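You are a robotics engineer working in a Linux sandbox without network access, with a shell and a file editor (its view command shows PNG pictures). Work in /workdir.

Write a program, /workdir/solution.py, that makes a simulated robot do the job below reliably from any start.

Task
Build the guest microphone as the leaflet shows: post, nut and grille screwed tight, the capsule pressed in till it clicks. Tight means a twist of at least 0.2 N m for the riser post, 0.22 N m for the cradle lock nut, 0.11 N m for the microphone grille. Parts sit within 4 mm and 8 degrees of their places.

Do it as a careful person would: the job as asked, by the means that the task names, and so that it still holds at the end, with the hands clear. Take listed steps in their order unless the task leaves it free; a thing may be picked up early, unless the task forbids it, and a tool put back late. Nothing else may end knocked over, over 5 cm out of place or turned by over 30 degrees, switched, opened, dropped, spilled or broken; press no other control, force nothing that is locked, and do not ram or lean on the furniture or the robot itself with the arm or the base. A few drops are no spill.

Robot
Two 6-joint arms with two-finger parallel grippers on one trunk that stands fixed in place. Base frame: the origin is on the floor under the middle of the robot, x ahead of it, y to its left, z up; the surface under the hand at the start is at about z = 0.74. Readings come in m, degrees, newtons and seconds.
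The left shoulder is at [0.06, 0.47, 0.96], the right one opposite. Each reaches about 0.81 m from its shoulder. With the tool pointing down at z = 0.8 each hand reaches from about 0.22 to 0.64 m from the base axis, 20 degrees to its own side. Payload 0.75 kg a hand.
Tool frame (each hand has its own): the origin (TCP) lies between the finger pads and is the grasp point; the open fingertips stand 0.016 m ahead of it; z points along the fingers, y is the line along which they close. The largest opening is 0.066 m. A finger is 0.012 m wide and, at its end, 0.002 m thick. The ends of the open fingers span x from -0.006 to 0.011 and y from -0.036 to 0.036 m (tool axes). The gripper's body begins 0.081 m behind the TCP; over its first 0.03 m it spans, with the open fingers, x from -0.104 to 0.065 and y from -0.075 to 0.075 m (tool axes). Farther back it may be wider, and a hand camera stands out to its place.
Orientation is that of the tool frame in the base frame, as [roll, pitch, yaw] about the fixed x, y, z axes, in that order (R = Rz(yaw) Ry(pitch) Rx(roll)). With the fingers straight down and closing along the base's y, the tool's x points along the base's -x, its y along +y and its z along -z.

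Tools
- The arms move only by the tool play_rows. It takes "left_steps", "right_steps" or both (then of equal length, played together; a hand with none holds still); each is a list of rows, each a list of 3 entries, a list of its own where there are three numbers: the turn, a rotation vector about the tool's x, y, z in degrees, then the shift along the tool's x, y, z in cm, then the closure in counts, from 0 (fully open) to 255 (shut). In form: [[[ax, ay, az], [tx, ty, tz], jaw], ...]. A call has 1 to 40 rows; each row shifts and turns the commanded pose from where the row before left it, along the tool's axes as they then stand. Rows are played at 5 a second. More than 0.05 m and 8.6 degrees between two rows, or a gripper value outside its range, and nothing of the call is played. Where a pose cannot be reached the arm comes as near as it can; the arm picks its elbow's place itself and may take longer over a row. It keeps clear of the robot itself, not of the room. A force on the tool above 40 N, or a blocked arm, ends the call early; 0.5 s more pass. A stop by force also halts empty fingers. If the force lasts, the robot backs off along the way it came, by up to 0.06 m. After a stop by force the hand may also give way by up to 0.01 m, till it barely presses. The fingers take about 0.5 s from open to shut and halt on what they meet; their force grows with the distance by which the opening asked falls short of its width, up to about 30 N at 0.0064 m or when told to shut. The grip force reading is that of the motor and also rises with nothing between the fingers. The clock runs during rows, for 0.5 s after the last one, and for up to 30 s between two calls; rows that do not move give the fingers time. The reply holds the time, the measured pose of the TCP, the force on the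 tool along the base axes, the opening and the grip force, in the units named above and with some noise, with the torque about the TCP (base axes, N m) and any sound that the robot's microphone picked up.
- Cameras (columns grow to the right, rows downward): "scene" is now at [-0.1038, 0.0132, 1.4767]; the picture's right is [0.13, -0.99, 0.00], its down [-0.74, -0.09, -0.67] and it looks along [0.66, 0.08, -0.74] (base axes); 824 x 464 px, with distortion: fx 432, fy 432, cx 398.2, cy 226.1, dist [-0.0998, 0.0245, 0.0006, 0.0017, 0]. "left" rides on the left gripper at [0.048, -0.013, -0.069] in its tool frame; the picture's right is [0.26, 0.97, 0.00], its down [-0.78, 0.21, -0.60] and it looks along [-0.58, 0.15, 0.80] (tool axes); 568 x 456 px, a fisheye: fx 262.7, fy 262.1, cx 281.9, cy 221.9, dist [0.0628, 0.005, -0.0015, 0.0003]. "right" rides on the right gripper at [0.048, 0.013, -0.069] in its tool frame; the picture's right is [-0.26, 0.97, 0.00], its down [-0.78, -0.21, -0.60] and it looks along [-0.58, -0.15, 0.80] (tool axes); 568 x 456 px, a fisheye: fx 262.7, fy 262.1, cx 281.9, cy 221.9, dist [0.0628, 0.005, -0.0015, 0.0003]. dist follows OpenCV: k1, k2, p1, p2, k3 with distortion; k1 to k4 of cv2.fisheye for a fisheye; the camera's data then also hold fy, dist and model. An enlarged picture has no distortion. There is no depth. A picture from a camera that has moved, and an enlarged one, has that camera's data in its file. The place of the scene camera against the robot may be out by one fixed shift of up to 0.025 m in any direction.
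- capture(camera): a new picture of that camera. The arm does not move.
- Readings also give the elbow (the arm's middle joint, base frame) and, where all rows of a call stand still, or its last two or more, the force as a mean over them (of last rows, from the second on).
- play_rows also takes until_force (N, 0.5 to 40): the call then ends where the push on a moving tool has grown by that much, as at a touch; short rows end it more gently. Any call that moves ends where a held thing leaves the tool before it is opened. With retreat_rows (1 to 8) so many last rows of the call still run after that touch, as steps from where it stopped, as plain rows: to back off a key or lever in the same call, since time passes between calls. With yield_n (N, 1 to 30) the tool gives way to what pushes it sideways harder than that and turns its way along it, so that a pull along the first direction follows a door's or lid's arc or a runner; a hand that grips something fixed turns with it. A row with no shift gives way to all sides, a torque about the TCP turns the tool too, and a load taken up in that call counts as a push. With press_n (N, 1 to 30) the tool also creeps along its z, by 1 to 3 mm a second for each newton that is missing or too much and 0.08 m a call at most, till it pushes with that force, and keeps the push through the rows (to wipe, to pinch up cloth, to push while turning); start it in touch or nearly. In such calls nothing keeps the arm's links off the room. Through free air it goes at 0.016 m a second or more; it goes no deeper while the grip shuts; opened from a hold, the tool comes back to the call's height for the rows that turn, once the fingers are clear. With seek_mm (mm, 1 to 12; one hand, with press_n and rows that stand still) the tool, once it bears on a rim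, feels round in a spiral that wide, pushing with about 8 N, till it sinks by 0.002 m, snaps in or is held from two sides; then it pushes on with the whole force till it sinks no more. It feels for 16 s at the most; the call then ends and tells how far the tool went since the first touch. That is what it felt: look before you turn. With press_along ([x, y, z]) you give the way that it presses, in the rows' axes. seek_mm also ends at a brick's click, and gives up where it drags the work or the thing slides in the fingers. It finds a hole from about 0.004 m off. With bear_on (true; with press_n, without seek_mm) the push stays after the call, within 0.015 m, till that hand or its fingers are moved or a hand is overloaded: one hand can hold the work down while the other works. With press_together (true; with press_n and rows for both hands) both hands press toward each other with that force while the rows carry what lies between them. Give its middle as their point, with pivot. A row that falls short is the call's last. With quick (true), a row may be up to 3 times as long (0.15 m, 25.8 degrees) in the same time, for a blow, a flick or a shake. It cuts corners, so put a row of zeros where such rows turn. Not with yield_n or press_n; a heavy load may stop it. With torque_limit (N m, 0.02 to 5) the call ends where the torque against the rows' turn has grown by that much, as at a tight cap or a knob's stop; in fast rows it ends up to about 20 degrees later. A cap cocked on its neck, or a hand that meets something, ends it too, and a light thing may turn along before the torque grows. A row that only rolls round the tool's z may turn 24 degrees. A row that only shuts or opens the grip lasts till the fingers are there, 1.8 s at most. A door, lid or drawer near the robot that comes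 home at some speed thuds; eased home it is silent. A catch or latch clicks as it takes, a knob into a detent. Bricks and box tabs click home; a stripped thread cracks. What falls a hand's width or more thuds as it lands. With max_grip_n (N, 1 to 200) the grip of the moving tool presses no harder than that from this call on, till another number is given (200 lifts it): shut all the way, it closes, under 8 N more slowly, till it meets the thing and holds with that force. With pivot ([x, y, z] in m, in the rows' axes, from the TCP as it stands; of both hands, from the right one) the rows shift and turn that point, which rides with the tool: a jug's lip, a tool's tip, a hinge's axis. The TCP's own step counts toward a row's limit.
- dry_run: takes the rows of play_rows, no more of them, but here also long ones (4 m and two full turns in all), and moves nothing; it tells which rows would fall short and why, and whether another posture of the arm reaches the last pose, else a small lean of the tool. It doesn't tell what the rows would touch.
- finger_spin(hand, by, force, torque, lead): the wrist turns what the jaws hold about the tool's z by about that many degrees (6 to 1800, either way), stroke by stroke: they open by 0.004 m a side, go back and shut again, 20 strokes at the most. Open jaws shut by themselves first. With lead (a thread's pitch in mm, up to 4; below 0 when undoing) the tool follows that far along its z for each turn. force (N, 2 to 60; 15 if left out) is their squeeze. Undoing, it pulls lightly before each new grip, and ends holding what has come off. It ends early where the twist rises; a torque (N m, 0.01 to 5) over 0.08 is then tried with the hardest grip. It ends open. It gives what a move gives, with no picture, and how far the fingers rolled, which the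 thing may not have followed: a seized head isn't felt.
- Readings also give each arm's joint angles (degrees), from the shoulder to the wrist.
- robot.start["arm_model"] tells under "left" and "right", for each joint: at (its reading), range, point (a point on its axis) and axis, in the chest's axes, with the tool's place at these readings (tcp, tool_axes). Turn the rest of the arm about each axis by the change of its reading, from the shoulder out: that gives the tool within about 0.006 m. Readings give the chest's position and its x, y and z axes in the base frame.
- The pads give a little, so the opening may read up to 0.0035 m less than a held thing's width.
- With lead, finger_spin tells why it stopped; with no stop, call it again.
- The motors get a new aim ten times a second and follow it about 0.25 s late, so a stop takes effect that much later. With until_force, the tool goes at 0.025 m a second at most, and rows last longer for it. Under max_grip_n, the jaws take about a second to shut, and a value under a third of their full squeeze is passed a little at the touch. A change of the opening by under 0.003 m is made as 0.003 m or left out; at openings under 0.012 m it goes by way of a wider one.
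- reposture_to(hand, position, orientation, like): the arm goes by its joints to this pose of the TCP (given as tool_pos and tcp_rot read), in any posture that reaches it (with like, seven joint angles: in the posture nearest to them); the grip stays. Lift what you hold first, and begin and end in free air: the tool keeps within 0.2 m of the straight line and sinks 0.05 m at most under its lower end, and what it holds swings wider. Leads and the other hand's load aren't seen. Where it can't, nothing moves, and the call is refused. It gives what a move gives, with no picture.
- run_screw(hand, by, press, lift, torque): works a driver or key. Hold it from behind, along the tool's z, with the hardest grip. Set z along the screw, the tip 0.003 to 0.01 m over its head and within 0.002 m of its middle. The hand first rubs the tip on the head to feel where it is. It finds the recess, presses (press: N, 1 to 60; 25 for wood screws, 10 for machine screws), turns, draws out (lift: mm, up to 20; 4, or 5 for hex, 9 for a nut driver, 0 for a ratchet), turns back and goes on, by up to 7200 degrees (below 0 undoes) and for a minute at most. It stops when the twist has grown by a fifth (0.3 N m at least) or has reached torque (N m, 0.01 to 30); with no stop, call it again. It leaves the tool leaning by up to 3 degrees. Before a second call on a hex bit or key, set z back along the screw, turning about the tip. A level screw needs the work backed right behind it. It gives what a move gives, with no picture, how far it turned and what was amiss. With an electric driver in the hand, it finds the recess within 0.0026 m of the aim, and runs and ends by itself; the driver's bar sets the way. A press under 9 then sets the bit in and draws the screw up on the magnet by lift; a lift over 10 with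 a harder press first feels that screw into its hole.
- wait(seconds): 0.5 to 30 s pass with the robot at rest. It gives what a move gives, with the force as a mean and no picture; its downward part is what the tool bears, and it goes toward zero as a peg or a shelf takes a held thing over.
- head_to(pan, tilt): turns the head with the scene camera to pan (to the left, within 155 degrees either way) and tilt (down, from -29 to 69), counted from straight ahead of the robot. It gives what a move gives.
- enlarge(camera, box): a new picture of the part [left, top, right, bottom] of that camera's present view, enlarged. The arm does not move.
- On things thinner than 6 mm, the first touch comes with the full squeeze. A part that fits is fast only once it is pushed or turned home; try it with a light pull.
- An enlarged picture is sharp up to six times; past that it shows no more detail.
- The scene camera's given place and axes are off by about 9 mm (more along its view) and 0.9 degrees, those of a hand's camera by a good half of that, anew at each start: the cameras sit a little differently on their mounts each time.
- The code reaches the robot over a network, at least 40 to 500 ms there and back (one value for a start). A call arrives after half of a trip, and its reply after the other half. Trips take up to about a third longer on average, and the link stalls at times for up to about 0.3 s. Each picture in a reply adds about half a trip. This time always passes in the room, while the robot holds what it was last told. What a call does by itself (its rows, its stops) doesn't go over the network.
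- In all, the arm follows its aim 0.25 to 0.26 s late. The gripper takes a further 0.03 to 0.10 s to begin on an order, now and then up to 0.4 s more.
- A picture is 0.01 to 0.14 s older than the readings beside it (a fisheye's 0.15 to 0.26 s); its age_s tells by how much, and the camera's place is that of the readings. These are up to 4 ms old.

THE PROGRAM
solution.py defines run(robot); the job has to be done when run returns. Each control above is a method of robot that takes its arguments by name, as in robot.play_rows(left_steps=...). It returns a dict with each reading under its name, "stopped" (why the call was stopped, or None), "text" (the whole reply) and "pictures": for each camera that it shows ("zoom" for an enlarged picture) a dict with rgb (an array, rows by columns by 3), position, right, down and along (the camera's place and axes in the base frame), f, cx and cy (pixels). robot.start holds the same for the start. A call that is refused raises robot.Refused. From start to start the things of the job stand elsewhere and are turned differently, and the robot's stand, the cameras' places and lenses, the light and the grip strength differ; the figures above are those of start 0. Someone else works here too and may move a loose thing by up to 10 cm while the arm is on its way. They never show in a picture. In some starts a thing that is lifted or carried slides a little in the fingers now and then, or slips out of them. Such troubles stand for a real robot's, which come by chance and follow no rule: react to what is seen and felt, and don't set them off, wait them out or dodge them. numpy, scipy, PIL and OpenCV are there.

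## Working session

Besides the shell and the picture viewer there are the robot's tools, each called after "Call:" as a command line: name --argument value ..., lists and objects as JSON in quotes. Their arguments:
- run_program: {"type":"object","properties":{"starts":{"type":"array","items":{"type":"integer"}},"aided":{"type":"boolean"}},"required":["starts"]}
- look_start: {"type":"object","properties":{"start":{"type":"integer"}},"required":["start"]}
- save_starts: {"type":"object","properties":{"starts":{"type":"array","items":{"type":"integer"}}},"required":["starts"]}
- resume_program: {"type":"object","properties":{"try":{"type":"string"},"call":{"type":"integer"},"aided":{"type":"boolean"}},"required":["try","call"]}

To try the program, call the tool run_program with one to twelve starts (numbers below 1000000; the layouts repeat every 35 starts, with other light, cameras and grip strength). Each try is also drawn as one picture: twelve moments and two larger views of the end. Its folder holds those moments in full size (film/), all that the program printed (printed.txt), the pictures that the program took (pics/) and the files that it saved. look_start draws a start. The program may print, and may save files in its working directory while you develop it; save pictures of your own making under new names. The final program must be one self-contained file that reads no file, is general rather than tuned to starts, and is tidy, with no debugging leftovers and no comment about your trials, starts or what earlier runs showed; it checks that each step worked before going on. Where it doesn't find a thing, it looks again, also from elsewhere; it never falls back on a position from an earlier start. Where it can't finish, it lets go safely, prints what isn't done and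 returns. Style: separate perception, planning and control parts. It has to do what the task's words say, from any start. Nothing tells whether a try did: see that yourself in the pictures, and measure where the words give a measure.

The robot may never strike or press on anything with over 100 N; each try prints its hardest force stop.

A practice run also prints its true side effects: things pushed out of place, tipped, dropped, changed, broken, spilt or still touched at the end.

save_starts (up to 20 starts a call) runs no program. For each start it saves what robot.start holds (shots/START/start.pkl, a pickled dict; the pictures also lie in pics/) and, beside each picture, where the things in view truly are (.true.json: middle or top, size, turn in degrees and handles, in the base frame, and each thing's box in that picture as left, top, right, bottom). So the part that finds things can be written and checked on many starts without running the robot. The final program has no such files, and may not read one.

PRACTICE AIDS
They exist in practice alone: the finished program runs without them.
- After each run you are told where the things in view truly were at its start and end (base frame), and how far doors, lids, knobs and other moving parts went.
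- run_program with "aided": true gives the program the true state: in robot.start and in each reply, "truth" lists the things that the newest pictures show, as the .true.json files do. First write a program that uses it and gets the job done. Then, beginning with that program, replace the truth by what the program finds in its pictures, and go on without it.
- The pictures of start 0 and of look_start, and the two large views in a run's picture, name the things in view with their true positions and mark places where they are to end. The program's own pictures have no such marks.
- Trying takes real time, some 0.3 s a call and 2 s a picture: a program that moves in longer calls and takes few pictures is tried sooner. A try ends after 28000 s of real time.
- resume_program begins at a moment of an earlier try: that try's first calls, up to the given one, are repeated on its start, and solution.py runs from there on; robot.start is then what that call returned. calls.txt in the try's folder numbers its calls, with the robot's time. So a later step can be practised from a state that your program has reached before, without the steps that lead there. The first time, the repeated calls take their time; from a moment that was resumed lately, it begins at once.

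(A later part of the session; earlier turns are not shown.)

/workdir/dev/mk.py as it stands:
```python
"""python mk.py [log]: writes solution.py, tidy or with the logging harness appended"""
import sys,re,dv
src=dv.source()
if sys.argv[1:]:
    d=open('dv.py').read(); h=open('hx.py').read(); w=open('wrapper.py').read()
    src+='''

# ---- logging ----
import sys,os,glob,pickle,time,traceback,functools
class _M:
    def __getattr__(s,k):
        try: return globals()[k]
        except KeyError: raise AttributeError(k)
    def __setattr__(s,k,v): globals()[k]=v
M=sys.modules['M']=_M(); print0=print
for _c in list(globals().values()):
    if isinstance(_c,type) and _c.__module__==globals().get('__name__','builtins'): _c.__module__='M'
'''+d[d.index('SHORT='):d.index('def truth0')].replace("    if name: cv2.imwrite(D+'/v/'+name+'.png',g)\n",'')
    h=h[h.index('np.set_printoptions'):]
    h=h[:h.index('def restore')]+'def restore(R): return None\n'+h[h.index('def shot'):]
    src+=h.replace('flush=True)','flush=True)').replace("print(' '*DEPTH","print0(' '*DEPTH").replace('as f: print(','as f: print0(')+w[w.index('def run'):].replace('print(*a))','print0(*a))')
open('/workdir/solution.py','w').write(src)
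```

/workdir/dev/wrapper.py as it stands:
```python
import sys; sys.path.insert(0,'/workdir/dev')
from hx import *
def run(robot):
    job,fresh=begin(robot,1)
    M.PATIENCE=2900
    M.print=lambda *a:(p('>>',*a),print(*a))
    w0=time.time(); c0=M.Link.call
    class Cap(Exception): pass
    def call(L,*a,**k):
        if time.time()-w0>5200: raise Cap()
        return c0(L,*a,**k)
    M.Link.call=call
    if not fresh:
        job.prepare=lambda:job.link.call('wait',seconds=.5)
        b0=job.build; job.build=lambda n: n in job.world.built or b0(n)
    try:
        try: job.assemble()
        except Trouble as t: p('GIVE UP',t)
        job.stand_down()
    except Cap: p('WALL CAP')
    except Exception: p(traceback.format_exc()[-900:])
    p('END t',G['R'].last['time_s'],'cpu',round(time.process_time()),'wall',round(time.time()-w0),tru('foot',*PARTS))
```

Call:
run_program --starts '[0,3,4,7,10,11,13,15,16,17,18,44]' --aided true

```text
start 0: the program ran to its end; ended at 2220 s after 1083 calls; force stops 0; side effects: none; picture: runs/044_start0/film.png
truly, at the start (base frame, m): red damping washer middle [0.467, 0.282, 0.754], turned -101.0 degrees; grey shock cradle middle [0.373, 0.347, 0.759], turned -112.0 degrees; red cradle bush middle [0.475, 0.356, 0.762], turned -175.0 degrees; microphone barrel middle [0.403, -0.179, 0.809], turned -29.0 degrees; teal station flag middle [0.623, -0.22, 0.766], turned -54.0 degrees; yellow marker ring middle [0.315, -0.266, 0.755], turned -127.0 degrees; foam windscreen middle [0.398, 0.197, 0.776], turned -53.0 degrees; riser post middle [0.603, 0.375, 0.761], turned -10.0 degrees; cradle lock nut middle [0.481, 0.187, 0.756], turned 100.0 degrees; microphone capsule middle [0.358, -0.088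, 0.761], turned 98.0 degrees; microphone grille middle [0.505, -0.322, 0.774], turned 142.0 degrees; beige parts board middle [0.465, 0.035, 0.76], turned -90.0 degrees; cast microphone foot middle [0.505, 0.035, 0.772], turned -90.0 degrees
truly, at the end (base frame, m): red damping washer middle [0.505, 0.039, 0.778], turned -90.0 degrees; grey shock cradle middle [0.504, 0.035, 0.848], turned -93.0 degrees; red cradle bush middle [0.501, -0.017, 0.853], turned -126.0 degrees; microphone barrel middle [0.501, -0.017, 0.87], turned -33.0 degrees; teal station flag middle [0.501, -0.016, 0.889], turned -1.0 degrees; yellow marker ring middle [0.501, -0.017, 0.91], turned 19.0 degrees; foam windscreen middle [0.501, -0.017, 0.956], turned 35.0 degrees; riser post middle [0.504, 0.039, 0.823], turned 109.0 degrees; cradle lock nut middle [0.504, 0.039, 0.856], turned 88.0 degrees; microphone grille middle [0.501, -0.016, 0.943], turned 171.0 degrees

start 3: the program ran to its end; ended at 2283 s after 1222 calls; force stops 0; side effects: gm foot is still touched; gm nut is still touched; picture: runs/044_start3/film.png
truly, at the start (base frame, m): red damping washer middle [0.592, 0.325, 0.754], turned 85.0 degrees; grey shock cradle middle [0.409, 0.447, 0.759], turned 16.0 degrees; red cradle bush middle [0.546, 0.418, 0.762], turned -26.0 degrees; microphone barrel middle [0.389, 0.118, 0.809], turned 109.0 degrees; teal station flag middle [0.632, 0.13, 0.765], turned -151.0 degrees; yellow marker ring middle [0.296, -0.238, 0.752], turned 144.0 degrees; foam windscreen middle [0.521, 0.254, 0.776], turned -65.0 degrees; riser post middle [0.489, 0.344, 0.761], turned -47.0 degrees; cradle lock nut middle [0.598, 0.271, 0.756], turned 93.0 degrees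; microphone capsule middle [0.664, -0.088, 0.752], turned 147.0 degrees; microphone grille middle [0.594, -0.282, 0.774], turned -152.0 degrees; beige parts board middle [0.465, 0.085, 0.76], turned -90.0 degrees; cast microphone foot middle [0.505, 0.085, 0.772], turned -90.0 degrees
truly, at the end (base frame, m): red damping washer middle [0.506, 0.086, 0.778], turned -34.0 degrees; grey shock cradle middle [0.505, 0.082, 0.848], turned -94.0 degrees; red cradle bush middle [0.503, 0.031, 0.853], turned -156.0 degrees; microphone barrel middle [0.503, 0.031, 0.87], turned 180.0 degrees; teal station flag middle [0.503, 0.031, 0.889], turned -95.0 degrees; yellow marker ring middle [0.503, 0.031, 0.91], turned -23.0 degrees; foam windscreen middle [0.521, 0.255, 0.776], turned -65.0 degrees; riser post middle [0.505, 0.086, 0.823], turned 39.0 degrees; cradle lock nut middle [0.505, 0.086, 0.856], turned -13.0 degrees; microphone grille middle [0.503, 0.031, 0.943], turned -54.0 degrees; cast microphone foot middle [0.505, 0.086, 0.772], turned -91.0 degrees; beige parts board middle [0.465, 0.085, 0.76], turned -90.0 degrees; microphone leaflet middle [0.844, 0.387, 0.873], turned -78.0 degrees
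Trying again: the grille left the right hand.

start 4: the program ran to its end; ended at 2155 s after 1125 calls; force stops 0; side effects: none; picture: runs/044_start4/film.png
truly, at the start (base frame, m): red damping washer middle [0.435, 0.22, 0.754], turned 161.0 degrees; grey shock cradle middle [0.335, 0.351, 0.759], turned -90.0 degrees; red cradle bush middle [0.553, 0.235, 0.762], turned 129.0 degrees; microphone barrel middle [0.528, -0.149, 0.809], turned 146.0 degrees; teal station flag middle [0.396, -0.151, 0.766], turned 117.0 degrees; yellow marker ring middle [0.311, -0.373, 0.753], turned -32.0 degrees; foam windscreen middle [0.334, 0.192, 0.776], turned 34.0 degrees; riser post middle [0.39, 0.274, 0.761], turned -77.0 degrees; cradle lock nut middle [0.408, 0.364, 0.756], turned -126.0 degrees; microphone capsule middle [0.487, -0.362, 0.761], turned 52.0 degrees; microphone grille middle [0.618, -0.259, 0.761], turned 81.0 degrees; beige parts board middle [0.415, 0.035, 0.76], turned -90.0 degrees; cast microphone foot middle [0.455, 0.035, 0.772], turned -90.0 degrees; microphone leaflet middle [0.741, 0.432, 0.873], turned -80.0 degrees
truly, at the end (base frame, m): red damping washer middle [0.455, 0.035, 0.778], turned -10.0 degrees; grey shock cradle middle [0.455, 0.031, 0.848], turned -92.0 degrees; red cradle bush middle [0.453, -0.021, 0.853], turned 94.0 degrees; microphone barrel middle [0.453, -0.021, 0.87], turned -108.0 degrees; teal station flag middle [0.453, -0.021, 0.889], turned 90.0 degrees; yellow marker ring middle [0.453, -0.021, 0.91], turned 148.0 degrees; foam windscreen middle [0.454, -0.022, 0.956], turned 138.0 degrees; riser post middle [0.455, 0.036, 0.823], turned 104.0 degrees; cradle lock nut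 middle [0.455, 0.036, 0.856], turned -38.0 degrees; microphone grille middle [0.453, -0.021, 0.943], turned 166.0 degrees

start 7: the program ran to its end; ended at 2100 s after 1103 calls; force stops 0; side effects: gm barrel is still touched; picture: runs/044_start7/film.png
truly, at the start (base frame, m): red damping washer middle [0.361, 0.156, 0.754], turned -156.0 degrees; grey shock cradle middle [0.392, 0.275, 0.759], turned -14.0 degrees; red cradle bush middle [0.512, 0.348, 0.762], turned -91.0 degrees; microphone barrel middle [0.447, -0.296, 0.809], turned -164.0 degrees; teal station flag middle [0.406, -0.223, 0.766], turned 155.0 degrees; yellow marker ring middle [0.309, -0.003, 0.755], turned -153.0 degrees; foam windscreen middle [0.462, 0.154, 0.776], turned -24.0 degrees; riser post middle [0.544, 0.28, 0.761], turned -159.0 degrees; cradle lock nut middle [0.585, 0.137, 0.749], turned -128.0 degrees; microphone capsule middle [0.302, -0.355, 0.761], turned 144.0 degrees; microphone grille middle [0.519, -0.33, 0.774], turned 143.0 degrees; cast microphone foot middle [0.455, -0.015, 0.772], turned -90.0 degrees; beige parts board middle [0.415, -0.015, 0.76], turned -90.0 degrees
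truly, at the end (base frame, m): red damping washer middle [0.454, -0.011, 0.778], turned -149.0 degrees; grey shock cradle middle [0.454, -0.016, 0.848], turned -88.0 degrees; red cradle bush middle [0.456, -0.067, 0.853], turned 155.0 degrees; microphone barrel middle [0.456, -0.066, 0.87], turned -129.0 degrees; teal station flag middle [0.456, -0.066, 0.889], turned 94.0 degrees; yellow marker ring middle [0.457, -0.066, 0.91], turned -169.0 degrees; foam windscreen middle [0.462, 0.155, 0.776], turned -24.0 degrees; riser post middle [0.453, -0.012, 0.823], turned 76.0 degrees; cradle lock nut middle [0.453, -0.012, 0.856], turned 130.0 degrees; microphone grille middle [0.456, -0.066, 0.943], turned -173.0 degrees; cast microphone foot middle [0.453, -0.012, 0.772], turned -91.0 degrees; beige parts board middle [0.415, -0.014, 0.76], turned -90.0 degrees
Trying again: the right arm finds no clear way.

start 10: the program ran to its end; ended at 2502 s after 1066 calls; force stops 0; side effects: gm barrel is still touched; picture: runs/044_start10/film.png
truly, at the start (base frame, m): red damping washer middle [0.539, 0.311, 0.754], turned 29.0 degrees; grey shock cradle middle [0.377, 0.248, 0.759], turned 105.0 degrees; red cradle bush middle [0.477, 0.352, 0.762], turned -13.0 degrees; microphone barrel middle [0.446, -0.193, 0.809], turned -1.0 degrees; teal station flag middle [0.343, -0.117, 0.766], turned 95.0 degrees; yellow marker ring middle [0.412, -0.299, 0.755], turned -107.0 degrees; foam windscreen middle [0.469, 0.123, 0.776], turned 68.0 degrees; riser post middle [0.625, 0.261, 0.761], turned 6.0 degrees; cradle lock nut middle [0.475, 0.243, 0.756], turned -74.0 degrees; microphone capsule middle [0.347, -0.237, 0.761], turned 118.0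 degrees; microphone grille middle [0.607, -0.216, 0.774], turned 47.0 degrees; beige parts board middle [0.465, -0.015, 0.76], turned -90.0 degrees; cast microphone foot middle [0.505, -0.015, 0.772], turned -90.0 degrees
truly, at the end (base frame, m): red damping washer middle [0.507, -0.009, 0.778], turned -107.0 degrees; grey shock cradle middle [0.506, -0.013, 0.848], turned -91.0 degrees; red cradle bush middle [0.506, -0.065, 0.853], turned -132.0 degrees; microphone barrel middle [0.506, -0.064, 0.87], turned -81.0 degrees; teal station flag middle [0.506, -0.064, 0.889], turned 89.0 degrees; yellow marker ring middle [0.505, -0.065, 0.91], turned -25.0 degrees; foam windscreen middle [0.469, 0.124, 0.776], turned 68.0 degrees; riser post middle [0.507, -0.01, 0.823], turned 135.0 degrees; cradle lock nut middle [0.507, -0.01, 0.856], turned 135.0 degrees; microphone grille middle [0.505, -0.064, 0.946], turned 69.0 degrees; cast microphone foot middle [0.507, -0.01, 0.772], turned -89.0 degrees; beige parts board middle [0.465, -0.014, 0.76], turned -90.0 degrees

start 11: the program ran to its end; ended at 2477 s after 1198 calls; force stops 0; side effects: none; picture: runs/044_start11/film.png
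truly, at the start (base frame, m): red damping washer middle [0.355, 0.24, 0.754], turned -157.0 degrees; grey shock cradle middle [0.335, 0.351, 0.759], turned -90.0 degrees; red cradle bush middle [0.473, 0.312, 0.762], turned -26.0 degrees; microphone barrel middle [0.476, -0.115, 0.809], turned 12.0 degrees; teal station flag middle [0.305, -0.134, 0.766], turned -157.0 degrees; yellow marker ring middle [0.547, -0.301, 0.755], turned -145.0 degrees; foam windscreen middle [0.455, 0.191, 0.776], turned -92.0 degrees; riser post middle [0.434, 0.384, 0.761], turned 124.0 degrees; cradle lock nut middle [0.544, 0.267, 0.756], turned -30.0 degrees; microphone capsule middle [0.62, -0.038, 0.752], turned -142.0 degrees; microphone grille middle [0.4, -0.302, 0.774], turned 118.0 degrees; beige parts board middle [0.415, 0.035, 0.76], turned -90.0 degrees; cast microphone foot middle [0.455, 0.035, 0.772], turned -90.0 degrees
truly, at the end (base frame, m): red damping washer middle [0.456, 0.036, 0.778], turned 16.0 degrees; grey shock cradle middle [0.455, 0.032, 0.848], turned -91.0 degrees; red cradle bush middle [0.455, -0.02, 0.854], turned 36.0 degrees; microphone barrel middle [0.455, -0.021, 0.87], turned 6.0 degrees; teal station flag middle [0.455, -0.022, 0.889], turned -1.0 degrees; yellow marker ring middle [0.455, -0.021, 0.911], turned -134.0 degrees; foam windscreen middle [0.456, -0.023, 0.957], turned -13.0 degrees; riser post middle [0.455, 0.037, 0.823], turned 167.0 degrees; cradle lock nut middle [0.455, 0.037, 0.856], turned -1.0 degrees; microphone grille middle [0.455, -0.022, 0.943], turned 16.0 degrees
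Trying again: the bush left the left hand.
Trying again: the grille does not stand straight on its thread.

start 13: the program ran to its end; ended at 2331 s after 1167 calls; force stops 0; side effects: gm barrel is still touched; gm grille is still touched; picture: runs/044_start13/film.png
truly, at the start (base frame, m): red damping washer middle [0.474, 0.121, 0.754], turned 145.0 degrees; grey shock cradle middle [0.366, 0.289, 0.759], turned 170.0 degrees; red cradle bush middle [0.504, 0.345, 0.762], turned 31.0 degrees; microphone barrel middle [0.348, -0.393, 0.809], turned 112.0 degrees; teal station flag middle [0.41, -0.24, 0.766], turned 90.0 degrees; yellow marker ring middle [0.628, -0.111, 0.755], turned 78.0 degrees; foam windscreen middle [0.575, 0.12, 0.776], turned -90.0 degrees; riser post middle [0.491, 0.171, 0.761], turned -92.0 degrees; cradle lock nut middle [0.547, 0.266, 0.756], turned -68.0 degrees; microphone capsule middle [0.326, -0.235, 0.762], turned 26.0 degrees; microphone grille middle [0.516, -0.321, 0.774], turned -97.0 degrees; beige parts board middle [0.465, -0.015, 0.76], turned -90.0 degrees; cast microphone foot middle [0.505, -0.015, 0.772], turned -90.0 degrees
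truly, at the end (base frame, m): red damping washer middle [0.506, -0.011, 0.778], turned 50.0 degrees; grey shock cradle middle [0.505, -0.016, 0.848], turned -89.0 degrees; red cradle bush middle [0.507, -0.068, 0.853], turned -62.0 degrees; microphone barrel middle [0.506, -0.067, 0.874], turned 73.0 degrees; teal station flag middle [0.506, -0.066, 0.893], turned 88.0 degrees; yellow marker ring middle [0.506, -0.065, 0.914], turned 36.0 degrees; foam windscreen middle [0.575, 0.122, 0.776], turned -90.0 degrees; riser post middle [0.505, -0.011, 0.823], turned 87.0 degrees; cradle lock nut middle [0.505, -0.011, 0.856], turned -108.0 degrees; microphone grille middle [0.504, -0.063, 0.948], turned -151.0 degrees; cast microphone foot middle [0.505, -0.011, 0.772], turned -91.0 degrees; beige parts board middle [0.465, -0.013, 0.76], turned -90.0 degrees

start 15: the program ran to its end; ended at 2170 s after 1171 calls; force stops 0; side effects: gm barrel is still touched; gm grille is still touched; picture: runs/044_start15/film.png
truly, at the start (base frame, m): red damping washer middle [0.535, 0.312, 0.754], turned -155.0 degrees; grey shock cradle middle [0.456, 0.436, 0.759], turned -71.0 degrees; red cradle bush middle [0.625, 0.447, 0.762], turned -17.0 degrees; microphone barrel middle [0.389, -0.234, 0.809], turned 163.0 degrees; teal station flag middle [0.609, -0.312, 0.766], turned 81.0 degrees; yellow marker ring middle [0.443, 0.152, 0.755], turned 0.0 degrees; foam windscreen middle [0.667, 0.215, 0.776], turned -81.0 degrees; riser post middle [0.422, 0.236, 0.761], turned -121.0 degrees; cradle lock nut middle [0.642, 0.323, 0.756], turned 94.0 degrees; microphone capsule middle [0.399, -0.158, 0.761], turned 176.0 degrees; microphone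 grille middle [0.522, -0.048, 0.774], turned 165.0 degrees; beige parts board middle [0.515, 0.085, 0.76], turned -90.0 degrees; cast microphone foot middle [0.555, 0.085, 0.772], turned -90.0 degrees
truly, at the end (base frame, m): red damping washer middle [0.555, 0.087, 0.778], turned 68.0 degrees; grey shock cradle middle [0.554, 0.083, 0.848], turned -91.0 degrees; red cradle bush middle [0.554, 0.031, 0.853], turned 12.0 degrees; microphone barrel middle [0.554, 0.031, 0.87], turned -100.0 degrees; teal station flag middle [0.555, 0.032, 0.889], turned 84.0 degrees; yellow marker ring middle [0.555, 0.031, 0.91], turned -24.0 degrees; foam windscreen middle [0.667, 0.216, 0.776], turned -81.0 degrees; riser post middle [0.554, 0.087, 0.823], turned 67.0 degrees; cradle lock nut middle [0.554, 0.087, 0.856], turned -164.0 degrees; microphone grille middle [0.555, 0.031, 0.943], turned 157.0 degrees; cast microphone foot middle [0.554, 0.087, 0.772], turned -90.0 degrees; beige parts board middle [0.515, 0.086, 0.76], turned -90.0 degrees
Trying again: the nut is not where it was thought to be.

start 16: the program ran to its end; ended at 1661 s after 897 calls; force stops 0; side effects: none; picture: runs/044_start16/film.png
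truly, at the start (base frame, m): red damping washer middle [0.494, 0.14, 0.754], turned -94.0 degrees; grey shock cradle middle [0.401, 0.299, 0.759], turned -90.0 degrees; red cradle bush middle [0.654, 0.12, 0.758], turned -98.0 degrees; microphone barrel middle [0.486, -0.215, 0.809], turned 149.0 degrees; teal station flag middle [0.617, -0.27, 0.766], turned -85.0 degrees; yellow marker ring middle [0.328, -0.086, 0.755], turned -7.0 degrees; foam windscreen middle [0.605, 0.242, 0.776], turned 43.0 degrees; riser post middle [0.464, 0.316, 0.761], turned -172.0 degrees; cradle lock nut middle [0.455, 0.256, 0.756], turned -6.0 degrees; microphone capsule middle [0.317, -0.326, 0.761], turned 157.0 degrees; microphone grille middle [0.412, -0.242, 0.774], turned -128.0 degrees; beige parts board middle [0.465, -0.015, 0.76], turned -90.0 degrees; cast microphone foot middle [0.505, -0.015, 0.772], turned -90.0 degrees
truly, at the end (base frame, m): red damping washer middle [0.504, -0.012, 0.778], turned -175.0 degrees; grey shock cradle middle [0.504, -0.017, 0.848], turned -91.0 degrees; red cradle bush middle [0.692, 0.103, 0.752], turned -125.0 degrees; microphone barrel middle [0.485, -0.214, 0.809], turned 149.0 degrees; teal station flag middle [0.616, -0.27, 0.766], turned -86.0 degrees; yellow marker ring middle [0.327, -0.086, 0.755], turned -7.0 degrees; foam windscreen middle [0.603, 0.243, 0.776], turned 43.0 degrees; riser post middle [0.504, -0.012, 0.823], turned 134.0 degrees; cradle lock nut middle [0.504, -0.012, 0.856], turned -45.0 degrees; microphone capsule middle [0.316, -0.327, 0.762], turned -113.0 degrees; microphone grille middle [0.411, -0.242, 0.774], turned -128.0 degrees
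Trying again: the bush is not seen in the hand.
Trying again: no grasp of the bush is free.
Trying again: the windscreen is not seen in the hand.
Trying again: no grasp of the bush is free.
Trying again: no grasp of the bush is free.
Trying again: no grasp of the bush is free.
Trying again: no grasp of the bush is free.
Trying again: no grasp of the bush is free.
Trying again: no grasp of the bush is free.
Trying again: no grasp of the bush is free.
Trying again: no grasp of the bush is free.
Trying again: no grasp of the bush is free.
Trying again: no grasp of the bush is free.
Trying again: no grasp of the bush is free.

start 17: the program ran to its end; ended at 2281 s after 1165 calls; force stops 0; side effects: gm barrel is still touched; gm grille is still touched; picture: runs/044_start17/film.png
truly, at the start (base frame, m): red damping washer middle [0.461, 0.177, 0.754], turned 101.0 degrees; grey shock cradle middle [0.385, 0.301, 0.759], turned -90.0 degrees; red cradle bush middle [0.582, 0.326, 0.762], turned -35.0 degrees; microphone barrel middle [0.314, -0.258, 0.809], turned 147.0 degrees; teal station flag middle [0.613, -0.213, 0.766], turned 87.0 degrees; yellow marker ring middle [0.545, -0.397, 0.755], turned 55.0 degrees; foam windscreen middle [0.471, 0.295, 0.776], turned -104.0 degrees; riser post middle [0.602, 0.166, 0.761], turned 125.0 degrees; cradle lock nut middle [0.478, 0.23, 0.756], turned 101.0 degrees; microphone capsule middle [0.474, -0.41, 0.761], turned 22.0 degrees; microphone grille middle [0.346, -0.171, 0.774], turned -15.0 degrees; beige parts board middle [0.465, -0.015, 0.76], turned -90.0 degrees; cast microphone foot middle [0.505, -0.015, 0.772], turned -90.0 degrees
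truly, at the end (base frame, m): red damping washer middle [0.506, -0.012, 0.778], turned 6.0 degrees; grey shock cradle middle [0.506, -0.015, 0.848], turned -87.0 degrees; red cradle bush middle [0.508, -0.067, 0.853], turned -61.0 degrees; microphone barrel middle [0.508, -0.066, 0.87], turned 69.0 degrees; teal station flag middle [0.508, -0.065, 0.889], turned 89.0 degrees; yellow marker ring middle [0.507, -0.065, 0.91], turned 67.0 degrees; foam windscreen middle [0.471, 0.296, 0.776], turned -104.0 degrees; riser post middle [0.505, -0.011, 0.823], turned 125.0 degrees; cradle lock nut middle [0.505, -0.011, 0.856], turned -43.0 degrees; microphone grille middle [0.508, -0.065, 0.944], turned 42.0 degrees; cast microphone foot middle [0.505, -0.011, 0.772], turned -90.0 degrees; beige parts board middle [0.465, -0.014, 0.76], turned -90.0 degrees

start 18: the program ran to its end; ended at 2267 s after 1153 calls; force stops 0; side effects: gm barrel is still touched; gm grille is still touched; picture: runs/044_start18/film.png
truly, at the start (base frame, m): red damping washer middle [0.484, 0.212, 0.754], turned 131.0 degrees; grey shock cradle middle [0.374, 0.387, 0.759], turned -61.0 degrees; red cradle bush middle [0.375, 0.259, 0.762], turned 60.0 degrees; microphone barrel middle [0.446, -0.239, 0.809], turned 102.0 degrees; teal station flag middle [0.307, -0.097, 0.766], turned -108.0 degrees; yellow marker ring middle [0.467, -0.15, 0.755], turned 140.0 degrees; foam windscreen middle [0.505, 0.39, 0.776], turned 49.0 degrees; riser post middle [0.438, 0.271, 0.761], turned 103.0 degrees; cradle lock nut middle [0.562, 0.294, 0.756], turned 129.0 degrees; microphone capsule middle [0.46, -0.089, 0.761], turned -56.0 degrees; microphone grille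 middle [0.389, -0.363, 0.774], turned 34.0 degrees; cast microphone foot middle [0.505, 0.035, 0.772], turned -90.0 degrees; beige parts board middle [0.465, 0.035, 0.76], turned -90.0 degrees; microphone leaflet middle [0.787, 0.368, 0.873], turned -101.0 degrees
truly, at the end (base frame, m): red damping washer middle [0.505, 0.039, 0.778], turned -4.0 degrees; grey shock cradle middle [0.505, 0.035, 0.848], turned -91.0 degrees; red cradle bush middle [0.505, -0.017, 0.853], turned 143.0 degrees; microphone barrel middle [0.505, -0.016, 0.872], turned 102.0 degrees; teal station flag middle [0.505, -0.014, 0.891], turned 178.0 degrees; yellow marker ring middle [0.505, -0.013, 0.912], turned -131.0 degrees; foam windscreen middle [0.505, 0.391, 0.776], turned 49.0 degrees; riser post middle [0.505, 0.039, 0.823], turned 148.0 degrees; cradle lock nut middle [0.505, 0.039, 0.856], turned -16.0 degrees; microphone grille middle [0.505, -0.012, 0.945], turned 98.0 degrees; cast microphone foot middle [0.505, 0.039, 0.772], turned -91.0 degrees; beige parts board middle [0.465, 0.036, 0.76], turned -90.0 degrees

start 44: the program ran to its end; ended at 2331 s after 1056 calls; force stops 0; side effects: gm barrel is still touched; gm grille is still touched; picture: runs/044_start44/film.png
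truly, at the start (base frame, m): red damping washer middle [0.486, 0.234, 0.754], turned 88.0 degrees; grey shock cradle middle [0.436, 0.35, 0.759], turned 101.0 degrees; red cradle bush middle [0.601, 0.273, 0.762], turned -170.0 degrees; microphone barrel middle [0.583, -0.29, 0.809], turned -16.0 degrees; teal station flag middle [0.495, 0.155, 0.766], turned -74.0 degrees; yellow marker ring middle [0.325, 0.065, 0.755], turned -88.0 degrees; foam windscreen middle [0.556, 0.4, 0.776], turned 65.0 degrees; riser post middle [0.388, 0.22, 0.761], turned -138.0 degrees; cradle lock nut middle [0.615, 0.329, 0.756], turned 8.0 degrees; microphone capsule middle [0.412, -0.187, 0.761], turned -62.0 degrees; microphone grille middle [0.35, -0.196, 0.774], turned -21.0 degrees; beige parts board middle [0.465, 0.035, 0.76], turned -90.0 degrees; cast microphone foot middle [0.505, 0.035, 0.772], turned -90.0 degrees
truly, at the end (base frame, m): red damping washer middle [0.506, 0.037, 0.778], turned -17.0 degrees; grey shock cradle middle [0.506, 0.033, 0.848], turned -89.0 degrees; red cradle bush middle [0.506, -0.02, 0.853], turned 82.0 degrees; microphone barrel middle [0.506, -0.019, 0.87], turned 73.0 degrees; teal station flag middle [0.506, -0.019, 0.889], turned -92.0 degrees; yellow marker ring middle [0.506, -0.02, 0.91], turned -59.0 degrees; foam windscreen middle [0.556, 0.4, 0.776], turned 65.0 degrees; riser post middle [0.505, 0.037, 0.823], turned 78.0 degrees; cradle lock nut middle [0.505, 0.037, 0.856], turned -52.0 degrees; microphone grille middle [0.506, -0.019, 0.943], turned -52.0 degrees; cast microphone foot middle [0.505, 0.037, 0.772], turned -90.0 degrees; beige parts board middle [0.465, 0.035, 0.76], turned -90.0 degrees
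```

```bash
cd /workdir
for d in runs/044_start*; do echo "$d $(grep -h 'WALL\|GIVE\|Traceback' $d/dbg.txt) $(grep -h '^ *END' $d/dbg.txt | cut -c1-36) | $(grep -h '== checkpoint' $d/dbg.txt | awk '{printf "%s %d ",substr($3,1,3),$7}')"; done; cat dev/cov1.txt | cut -c1-90 | head -60
```

```text
runs/044_start0  END t 2219.4 cpu 151 wall 5058 foot: | was 224 pos 661 cra 752 nut 1342 bus 1395 bar 1493 fla 1548 rin 1605 cap 1697 gri 2073 win 2208 
runs/044_start10 WALL CAP END t 2501.9 cpu 302 wall 5211 foot: | was 270 pos 777 cra 850 nut 1930 bus 2078 bar 2148 fla 2216 rin 2278 cap 2387 
runs/044_start11  END t 2476.7 cpu 210 wall 5038 foot: | was 194 pos 721 cra 773 nut 1409 bus 1542 bar 1606 fla 1676 rin 1740 cap 1874 gri 2290 win 2452 
runs/044_start13 WALL CAP END t 2330.6 cpu 207 wall 5207 foot: | was 290 pos 766 cra 825 nut 1709 bus 1796 bar 1858 fla 1912 rin 1976 cap 2066 
runs/044_start15 WALL CAP END t 2169.5 cpu 202 wall 5201 foot: | was 218 pos 703 cra 756 nut 1451 bus 1533 bar 1608 fla 1668 rin 1716 cap 1790 
runs/044_start16 GIVE UP no grasp of the bush is free END t 1660.7 cpu 185 wall 3685 foot: | was 228 pos 659 cra 710 nut 1477 
runs/044_start17 WALL CAP END t 2281.1 cpu 193 wall 5211 foot: | was 192 pos 710 cra 764 nut 1687 bus 1775 bar 1837 fla 1905 rin 1966 cap 2043 
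runs/044_start18 WALL CAP END t 2266.8 cpu 230 wall 5200 foot: | was 195 pos 588 cra 634 nut 1460 bus 1575 bar 1685 fla 1737 rin 1804 cap 1919 
runs/044_start3 WALL CAP END t 2283.1 cpu 175 wall 5204 foot: | was 264 pos 853 cra 914 nut 1557 bus 1607 bar 1671 fla 1752 rin 1830 cap 1920 gri 2243 
runs/044_start4  END t 2154.6 cpu 192 wall 4897 foot: | was 198 pos 659 cra 708 nut 1293 bus 1406 bar 1458 fla 1516 rin 1584 cap 1664 gri 2015 win 2144 
runs/044_start44 WALL CAP END t 2330.8 cpu 205 wall 5202 foot: | was 281 pos 778 cra 840 nut 1521 bus 1629 bar 1703 fla 1763 rin 1818 cap 1914 
runs/044_start7 WALL CAP END t 2100.2 cpu 198 wall 5203 foot: | was 178 pos 716 cra 767 nut 1444 bus 1488 bar 1541 fla 1587 rin 1632 cap 1706 
bush
20/30 endwise 0 376s
  s4 noplan tilt180 [0.47 0.29] d0.44 out-111 post socket 77
  s8 nograsp tilt0 [ 0.7  -0.12] d0.72 out20 barrel socket 64
  s9 noplan tilt180 [0.37 0.07] d0.51 out-120 foot 20
  s10 noplan tilt180 [0.36 0.27] d0.36 out-55 post socket 133
  s14 noplan tilt180 [0.42 0.26] d0.42 out-118 windscreen 49
  s15 noplan tilt180 [ 0.61 -0.15] d0.64 out-16 barrel socket 42
  s17 noplan tilt180 [ 0.41 -0.06] d0.53 out-51 flag 56
  s18 nograsp tilt69 [0.67 0.04] d0.75 out48 foot 82
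  s23 noplan tilt180 [ 0.54 -0.28] d0.51 out-81 grille 7
  s28 noplan tilt180 [0.61 0.26] d0.59 out-15 post socket 33
cradle
17/30 endwise 2 159s
  s0 nograsp tilt90 [0.66 0.26] d0.64 out33 bush 35
  s1 nograsp tilt90 [ 0.62 -0.32] d0.58 out42 grille 59
  s6 nograsp tilt90 [0.39 0.14] d0.47 out-135 foot 24
  s7 nograsp tilt90 [0.4  0.31] d0.38 out-79 nut 35
  s15 noplan tilt180 [ 0.61 -0.15] d0.64 out-16 barrel socket 24
  s16 nograsp tilt90 [ 0.45 -0.36] d0.41 out-51 capsule socket 18
  s18 nograsp tilt90 [0.64 0.37] d0.59 out14 bush 30
  s19 nograsp tilt90 [0.4  0.17] d0.45 out-97 post socket 39
  s21 noplan tilt180 [ 0.68 -0.26] d0.65 out57 barrel socket 68
  s22 nograsp tilt90 [ 0.47 -0.16] d0.51 out-154 barrel 23
  s23 noplan tilt180 [ 0.45 -0.09] d0.54 out-140 capsule 7
  s26 nograsp tilt90 [ 0.37 -0.39] d0.32 out-28 capsule socket 13
  s27 nograsp tilt180 [ 0.65 -0.14] d0.68 out22 flag 23
capsule
29/30 endwise 1 190s
  s18 nograsp tilt90 [0.67 0.04] d0.75 out48 foot 86
windscreen
27/30 endwise 0 88s
  s8 nograsp tilt90 [ 0.65 -0.06] d0.72 out-24 foot 29
  s18 nograsp tilt90 [0.67 0.04] d0.75 out48 foot 75
  s26 nograsp tilt90 [0.61 0.03] d0.71 out-17 foot 12
grille
27/30 endwise 0 74s
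  s8 nograsp tilt90 [ 0.65 -0.06] d0.72 out-24 foot 30
  s18 nograsp tilt90 [0.67 0.04] d0.75 out48 foot 78
  s26 nograsp tilt90 [0.61 0.03] d0.71 out-17 foot 14
barrel
29/30 endwise 2 132s
  s18 nograsp tilt90 [0.67 0.04] d0.75 out48 foot 46
post
29/30 endwise 0 216s
  s18 nograsp tilt90 [0.67 0.04] d0.75 out48 foot 68
nut
27/30 endwise 1 211s
  s8 nograsp tilt0 [ 0.7  -0.12] d0.72 out20 barrel socket 73
  s23 noplan tilt180 [ 0.54 -0.28] d0.51 out-81 grille 16
  s28 noplan tilt180 [0.64 0.21] d0.63 out13 post socket 69
flag
28/30 endwise 3 22s
  s18 nograsp tilt0 [0.67 0.04] d0.75 out48 foot 70
  s26 nograsp tilt0 [0.61 0.03] d0.71 out-17 foot 6
ring
29/30 endwise 1 142s
  s18 nograsp tilt0 [0.67 0.04] d0.75 out48 foot 84
washer
28/30 endwise 2 212s
```

```bash
cd /workdir; awk '/checkpoint nut/{f=1} f' runs/044_start16/dbg.txt | head -34 | cut -c1-210; echo; for s in 13 18 7 3; do echo "=== $s"; awk '/checkpoint capsule/{f=1} f' runs/044_start$s/dbg.txt | grep -v "^ *o0\|plan_move\|settle" | grep "wr\|!!\|>>\|run_down\|examine\|hold_b\|orbit" | cut -c1-190 | sed 's/examine o... //; s/err.*misfit//' | tr -s ' ' | head -24; done
```

```text
== checkpoint nut call 792 t 1477.8
move bush [792 t1478]
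 plan_move <left bush final=False lean 56 cam -0.8 h21.5 c1.3 [-37  63  60  72  29 -96]> <left bush final=False lean 56 cam -0.8 h21.5 c0.6 [  5  37 117 -82  57 147]>
  examine o050 bush 0.72 err [1 0 0] tilt 71/71 yaw -98 
 grasp True gap 38.5 sq 1.6
 set_down <left bush final=False lean 56 cam -0.8 h21.5 c0.6 [  5  37 117 -82  57 147]> [801 t1500]
   seek bush
  examine o051 bush 0.02 err [-243  215   51] tilt 97/180 yaw -125 
  !! Trouble the bush is not seen in the hand
 put_back <left bush final=False lean 56 cam -0.8 h21.5 c1.3 [-37  63  60  72  29 -96]> [805 t1509]
  lower 6.0..-2.0 got -0.3 s1.5 F2
>> Trying again: the bush is not seen in the hand.
recover [815 t1528]
 review [818 t1533]
  survey bush
move bush [823 t1540]
 plan_move None
 plan_move None
 plan_step None
 !! Cramped no grasp of the bush is free
>> Trying again: no grasp of the bush is free.
recover [823 t1540]
 review [823 t1540]
 make_room [827 t1547]
  set_aside windscreen [827 t1547]
   plan_step <left windscreen final=False lean 44 cam -0.7 h22.0 c1.2 [ -33   47   83   58   39 -101]> <left windscreen final=False lean 40 cam -0.6 h22.0 c0.4 [-24  33 112 -60  51 130]>
    examine o052 windscreen 0.85 err [0 0 0] tilt 2/0 yaw 43 
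   grasp True gap 50.0 sq 0.2
   set_down <left windscreen final=False lean 40 cam -0.6 h22.0 c0.4 [-24  33 112 -60  51 130]> [837 t1566]
     seek windscreen
    examine o053 windscreen 0.31 err [0 0 0] tilt 4/1 yaw -91 
    !! Trouble the windscreen is not seen in the hand
   put_back <left windscreen final=False lean 44 cam -0.7 h22.0 c1.2 [ -33   47   83   58   39 -101]> [841 t1574]
    lower 6.0..-2.0 got -0.9 s1.5 F5

=== 13
 grille 0.77 err [0 0 0] tilt 0/0 yaw -97 
 grille 0.81 s1.3 h41.7 t0.6 y0.0
 grille 0.70 s0.8 h3.4 t1.8 y0.0
hold_barrel [1079 t2125]
 barrel 0.72 s0.8 h-0.5 t0.2 y0.0
run_down grille 0.0005 [1089 t2146]
 plan_orbit <orbit left lean 50 -25..-75>
 grille 0.78 s0.8 h3.4 t1.3 y0.0
 grille 0.71 s0.8 h3.3 t1.4 y0.0
 grille 0.72 s1.0 h3.2 t1.6 y0.0
 grille 0.72 s1.1 h3.1 t1.1 y0.0 cpu16
 grille 0.76 s1.1 h2.7 t1.2 y0.0 cpu16
=== 18
 grille 0.77 err [0 0 0] tilt 0/0 yaw 34 
 grille 0.86 s0.2 h43.1 t0.9 y0.0 cpu14
 grille 0.76 s0.5 h3.5 t1.3 y0.0 cpu16
hold_barrel [1034 t1993]
 barrel 0.72 s0.1 h-0.6 t0.2 y0.0
run_down grille 0.0005 [1044 t2030]
 plan_orbit <orbit left lean 50 -4..-94>
 grille 0.84 s0.5 h3.5 t1.4 y0.0
 grille 0.76 s0.3 h2.9 t1.6 y0.0
 grille 0.80 s0.7 h2.4 t1.6 y0.0
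 grille 0.77 s0.5 h2.1 t1.9 y0.0
 grille 0.74 s0.6 h0.9 t2.2 y0.0
 grille 0.74 s0.7 h0.6 t1.8 y0.0
wring 505,39 f-91 p148 c-91 n-16 b102 g105
plan_orbit <orbit left lean 40 -11..-81>
grille 0.82 s0.7 h0.8 t1.0 y0.0
grille 0.77 s0.7 h1.0 t0.0 y0.0
wrung 22/13 31/23 27/16 505,39 f-91 p148 c-91 n-16 b102 g98
=== 7
 grille 0.79 err [0 0 0] tilt 1/0 yaw 143 
 grille 0.81 s1.5 h40.7 t0.7 y0.0
 grille 0.73 s0.6 h3.0 t0.3 y0.0
hold_barrel [957 t1783]
 barrel 0.76 s0.8 h-0.5 t0.1 y0.0
run_down grille 0.0005 [963 t1798]
 plan_orbit <orbit left lean 50 -14..-94>
 grille 0.81 s0.6 h3.4 t0.9 y0.0
 grille 0.73 s0.8 h3.3 t1.2 y0.0
 grille 0.76 s0.9 h2.8 t1.5 y0.0
 grille 0.76 s0.9 h2.4 t1.7 y0.0
 grille 0.78 s1.0 h2.1 t1.4 y0.0 cpu16
 grille 0.76 s0.9 h1.0 t1.1 y0.0
 grille 0.77 s0.9 h0.8 t0.5 y0.0
 grille 0.77 s0.9 h0.9 t0.2 y0.0
 grille 0.76 s0.9 h0.9 t0.1 y0.0
wring 453,-12 f-91 p76 c-88 n130 b-129 g-173
plan_orbit <orbit left lean 45 -16..-86>
grille 0.84 s0.8 h0.7 t0.1 y0.0
grille 0.79 s0.8 h0.8 t0.1 y0.0
wrung 20/22 453,-12 f-91 p76 c-88 n130 b-129 g-173
=== 3
 grille 0.71 err [0 0 0] tilt 1/0 yaw -152 
 !! Slip the grille left the right hand
>> Trying again: the grille left the right hand.
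 grille 0.77 err [-1 0 0] tilt 0/0 yaw -155 
 grille 0.83 s1.1 h39.1 t0.4 y0.0
 grille 0.73 s0.7 h3.2 t0.7 y0.0
hold_barrel [1077 t2000]
 barrel 0.74 s0.3 h-0.5 t0.3 y0.0
run_down grille 0.0005 [1087 t2018]
 plan_orbit <orbit left lean 40 8..-92>
 grille 0.78 s0.4 h3.2 t1.0 y0.0
 grille 0.75 s0.1 h2.8 t0.9 y0.0
 grille 0.75 s0.2 h2.4 t0.7 y0.0
 grille 0.74 s0.2 h1.9 t0.9 y0.0
 grille 0.77 s0.2 h0.8 t0.9 y0.0
 grille 0.76 s0.3 h0.4 t0.8 y0.0
wring 505,86 f-91 p39 c-93 n-13 b-180 g-43
plan_orbit <orbit left lean 35 -9..-79>
grille 0.82 s0.3 h0.7 t0.5 y0.0
grille 0.83 s0.2 h0.5 t0.4 y0.0
wrung 14/14 18/19 20/16 24/21 505,86 f-91 p39 c-93 n-13 b180 g-54
 plan_orbit <orbit left lean 35 -48..-108>
 plan_orbit <orbit left lean 35 -48..-108>
 nut 0.62 s0.5 h-0.7 t1.0 y0.0
```

```bash
cd /workdir; python - <<'E'
import cv2,glob,numpy as np
fs=[glob.glob(f'runs/044_start16/o0{n}_*')[0] for n in (50,51,53)]
ims=[cv2.imread(f) for f in fs]; w=max(i.shape[1] for i in ims)
g=np.vstack([np.pad(i,((0,0),(0,w-i.shape[1]),(0,0))) for i in ims]); cv2.imwrite('dev/v/a.png',cv2.resize(g,None,fx=.75,fy=.75,interpolation=cv2.INTER_AREA))
E
for s in 0 4 11; do awk '/checkpoint grille/{f=1} f' runs/044_start$s/dbg.txt | grep "windscreen\|grasp\|pressed" | cut -c1-150 | sed 's/examine o... //' | tr -s ' ' | grep -v "plan_m\|insert\|^move\|checkp\|END"; done; grep -h "^ *grasp" runs/04[34]_*/dbg.txt | awk '$4>37 && $4<40.5{print $4,$6}' | sort | tr '\n' ';'; echo; grep -B3 -A3 "no clear way" runs/044_start7/dbg.txt | head -7 | cut -c1-170; grep -B5 -m1 "does not stand" runs/044_start11/dbg.txt | cut -c1-170;  grep -B5 -m1 "not where" runs/044_start15/dbg.txt | cut -c1-170
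```

```text
 windscreen 0.95 err [0 1 0] tilt 0/0 yaw -53 
 grasp True gap 50.4 sq 1.1
 seek windscreen
 windscreen 0.51 err [ 0 -1 0] tilt 1/1 yaw 37 misfit s1.0 h40.0 t1.3 y0.0
 windscreen 0.84 err [-1 0 1] tilt 2/1 yaw 35 misfit s1.7 h-0.1 t1.5 y0.0
** windscreen misfit s1.7 h-0.1 t1.5 y0.0 foot:[504 39 772]y-91t0 windscreen:[ -3 -56 206]y35t1
 windscreen 0.91 err [0 0 0] tilt 0/0 yaw 34 
 grasp True gap 50.1 sq 3.0
 seek windscreen
 windscreen 0.58 err [-1 1 1] tilt 1/0 yaw 134 misfit s0.8 h46.6 t0.5 y0.0
 windscreen 0.80 err [0 0 0] tilt 1/0 yaw 138 misfit s1.5 h-0.8 t1.1 y0.0
** windscreen misfit s1.5 h-0.8 t1.1 y0.0 foot:[455 36 772]y-91t0 windscreen:[ -1 -58 206]y138t0
 windscreen 0.72 err [0 0 0] tilt 0/0 yaw -92 
 grasp True gap 52.2 sq 1.5
 seek windscreen
 windscreen 0.62 err [1 3 1] tilt 1/1 yaw -12 misfit s1.0 h47.5 t0.7 y0.0
 windscreen 0.81 err [0 0 0] tilt 2/1 yaw -13 misfit s1.7 h-0.1 t1.6 y0.0 cpu16
** windscreen misfit s1.7 h-0.1 t1.6 y0.0 foot:[455 37 772]y-91t0 windscreen:[ 1 -60 207]y-13t1
37.2 0.8;37.2 1.4;37.2 1.4;37.6 0.1;37.6 2.1;37.6 32.7;37.6 33.0;37.7 0.0;37.7 29.8;37.8 2.2;37.8 2.4;37.8 31.8;37.8 32.7;37.8 32.8;38.0 33.6;38.1 1.4;38.1 2.1;38.1 32.2;38.1 32.6;38.2 1.6;38.2 1.6;38.2 1.9;38.2 31.2;38.2 33.1;38.3 1.5;38.4 1.2;38.4 1.6;38.4 2.3;38.4 32.9;38.4 33.3;38.5 1.2;38.5 1.5;38.5 1.6;38.5 33.4;38.6 32.5;38.6 32.7;38.6 32.8;38.6 32.9;38.6 33.0;38.6 33.1;38.6 33.2;38.6 33.3;38.6 33.4;38.7 32.1;38.7 32.1;38.7 33.4;38.8 33.1;38.9 29.4;38.9 32.6;38.9 32.8;38.9 32.8;38.9 32.9;38.9 33.0;39.0 0.2;39.0 31.5;39.1 32.9;39.1 33.5;39.2 32.8;39.3 29.8;39.3 32.9;39.4 33.4;39.5 29.8;39.5 32.4;39.5 32.5;39.5 32.7;39.6 33.1;39.7 33.0;39.7 33.1;39.7 33.8;39.8 32.8;39.8 33.1;39.9 32.9;
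 examine o042 cradle 0.77 err [1 1 0] tilt 0/0 yaw -88 misfit s0.3 h0.0 t0.2 y1.9
tighten nut 28 2 [611 t1233]
 plan_orbit <orbit left lean 35 -21..-81>
  !! Trouble the right arm finds no clear way
>> Trying again: the right arm finds no clear way.
recover [611 t1233]
 review [614 t1241]
 examine o071 grille 0.78 err [0 1 1] tilt 2/2 yaw 129 misfit s0.7 h2.0 t0.1 y0.0
 examine o072 grille 0.77 err [1 1 1] tilt 2/2 yaw 92 misfit s0.7 h1.0 t0.1 y0.0
 examine o073 grille 0.76 err [0 1 1] tilt 2/2 yaw 24 misfit s0.7 h0.8 t0.2 y0.0
  seek grille
 examine o074 grille 0.69 err [0 0 0] tilt 3/3 yaw 18 misfit s6.5 h1.8 t3.7 y0.0
 !! Trouble the grille does not stand straight on its thread
  lower 16.5..6.5 got 13.7 s2.1 F3
  feel 13.7 -> 9.4 in 3 F[ 4.8 -3.8 -0.6] foot:[555  84 772]y-90t0 nut:[  0  -1 117]y-1t15
  seek foot
  seek nut
 examine o027 nut 0.58 err [ 131 -157   87] tilt 5/0 yaw 152 misfit s0.9 h-13.5 t5.1 y0.0 cpu3
 !! Trouble the nut is not where it was thought to be
```

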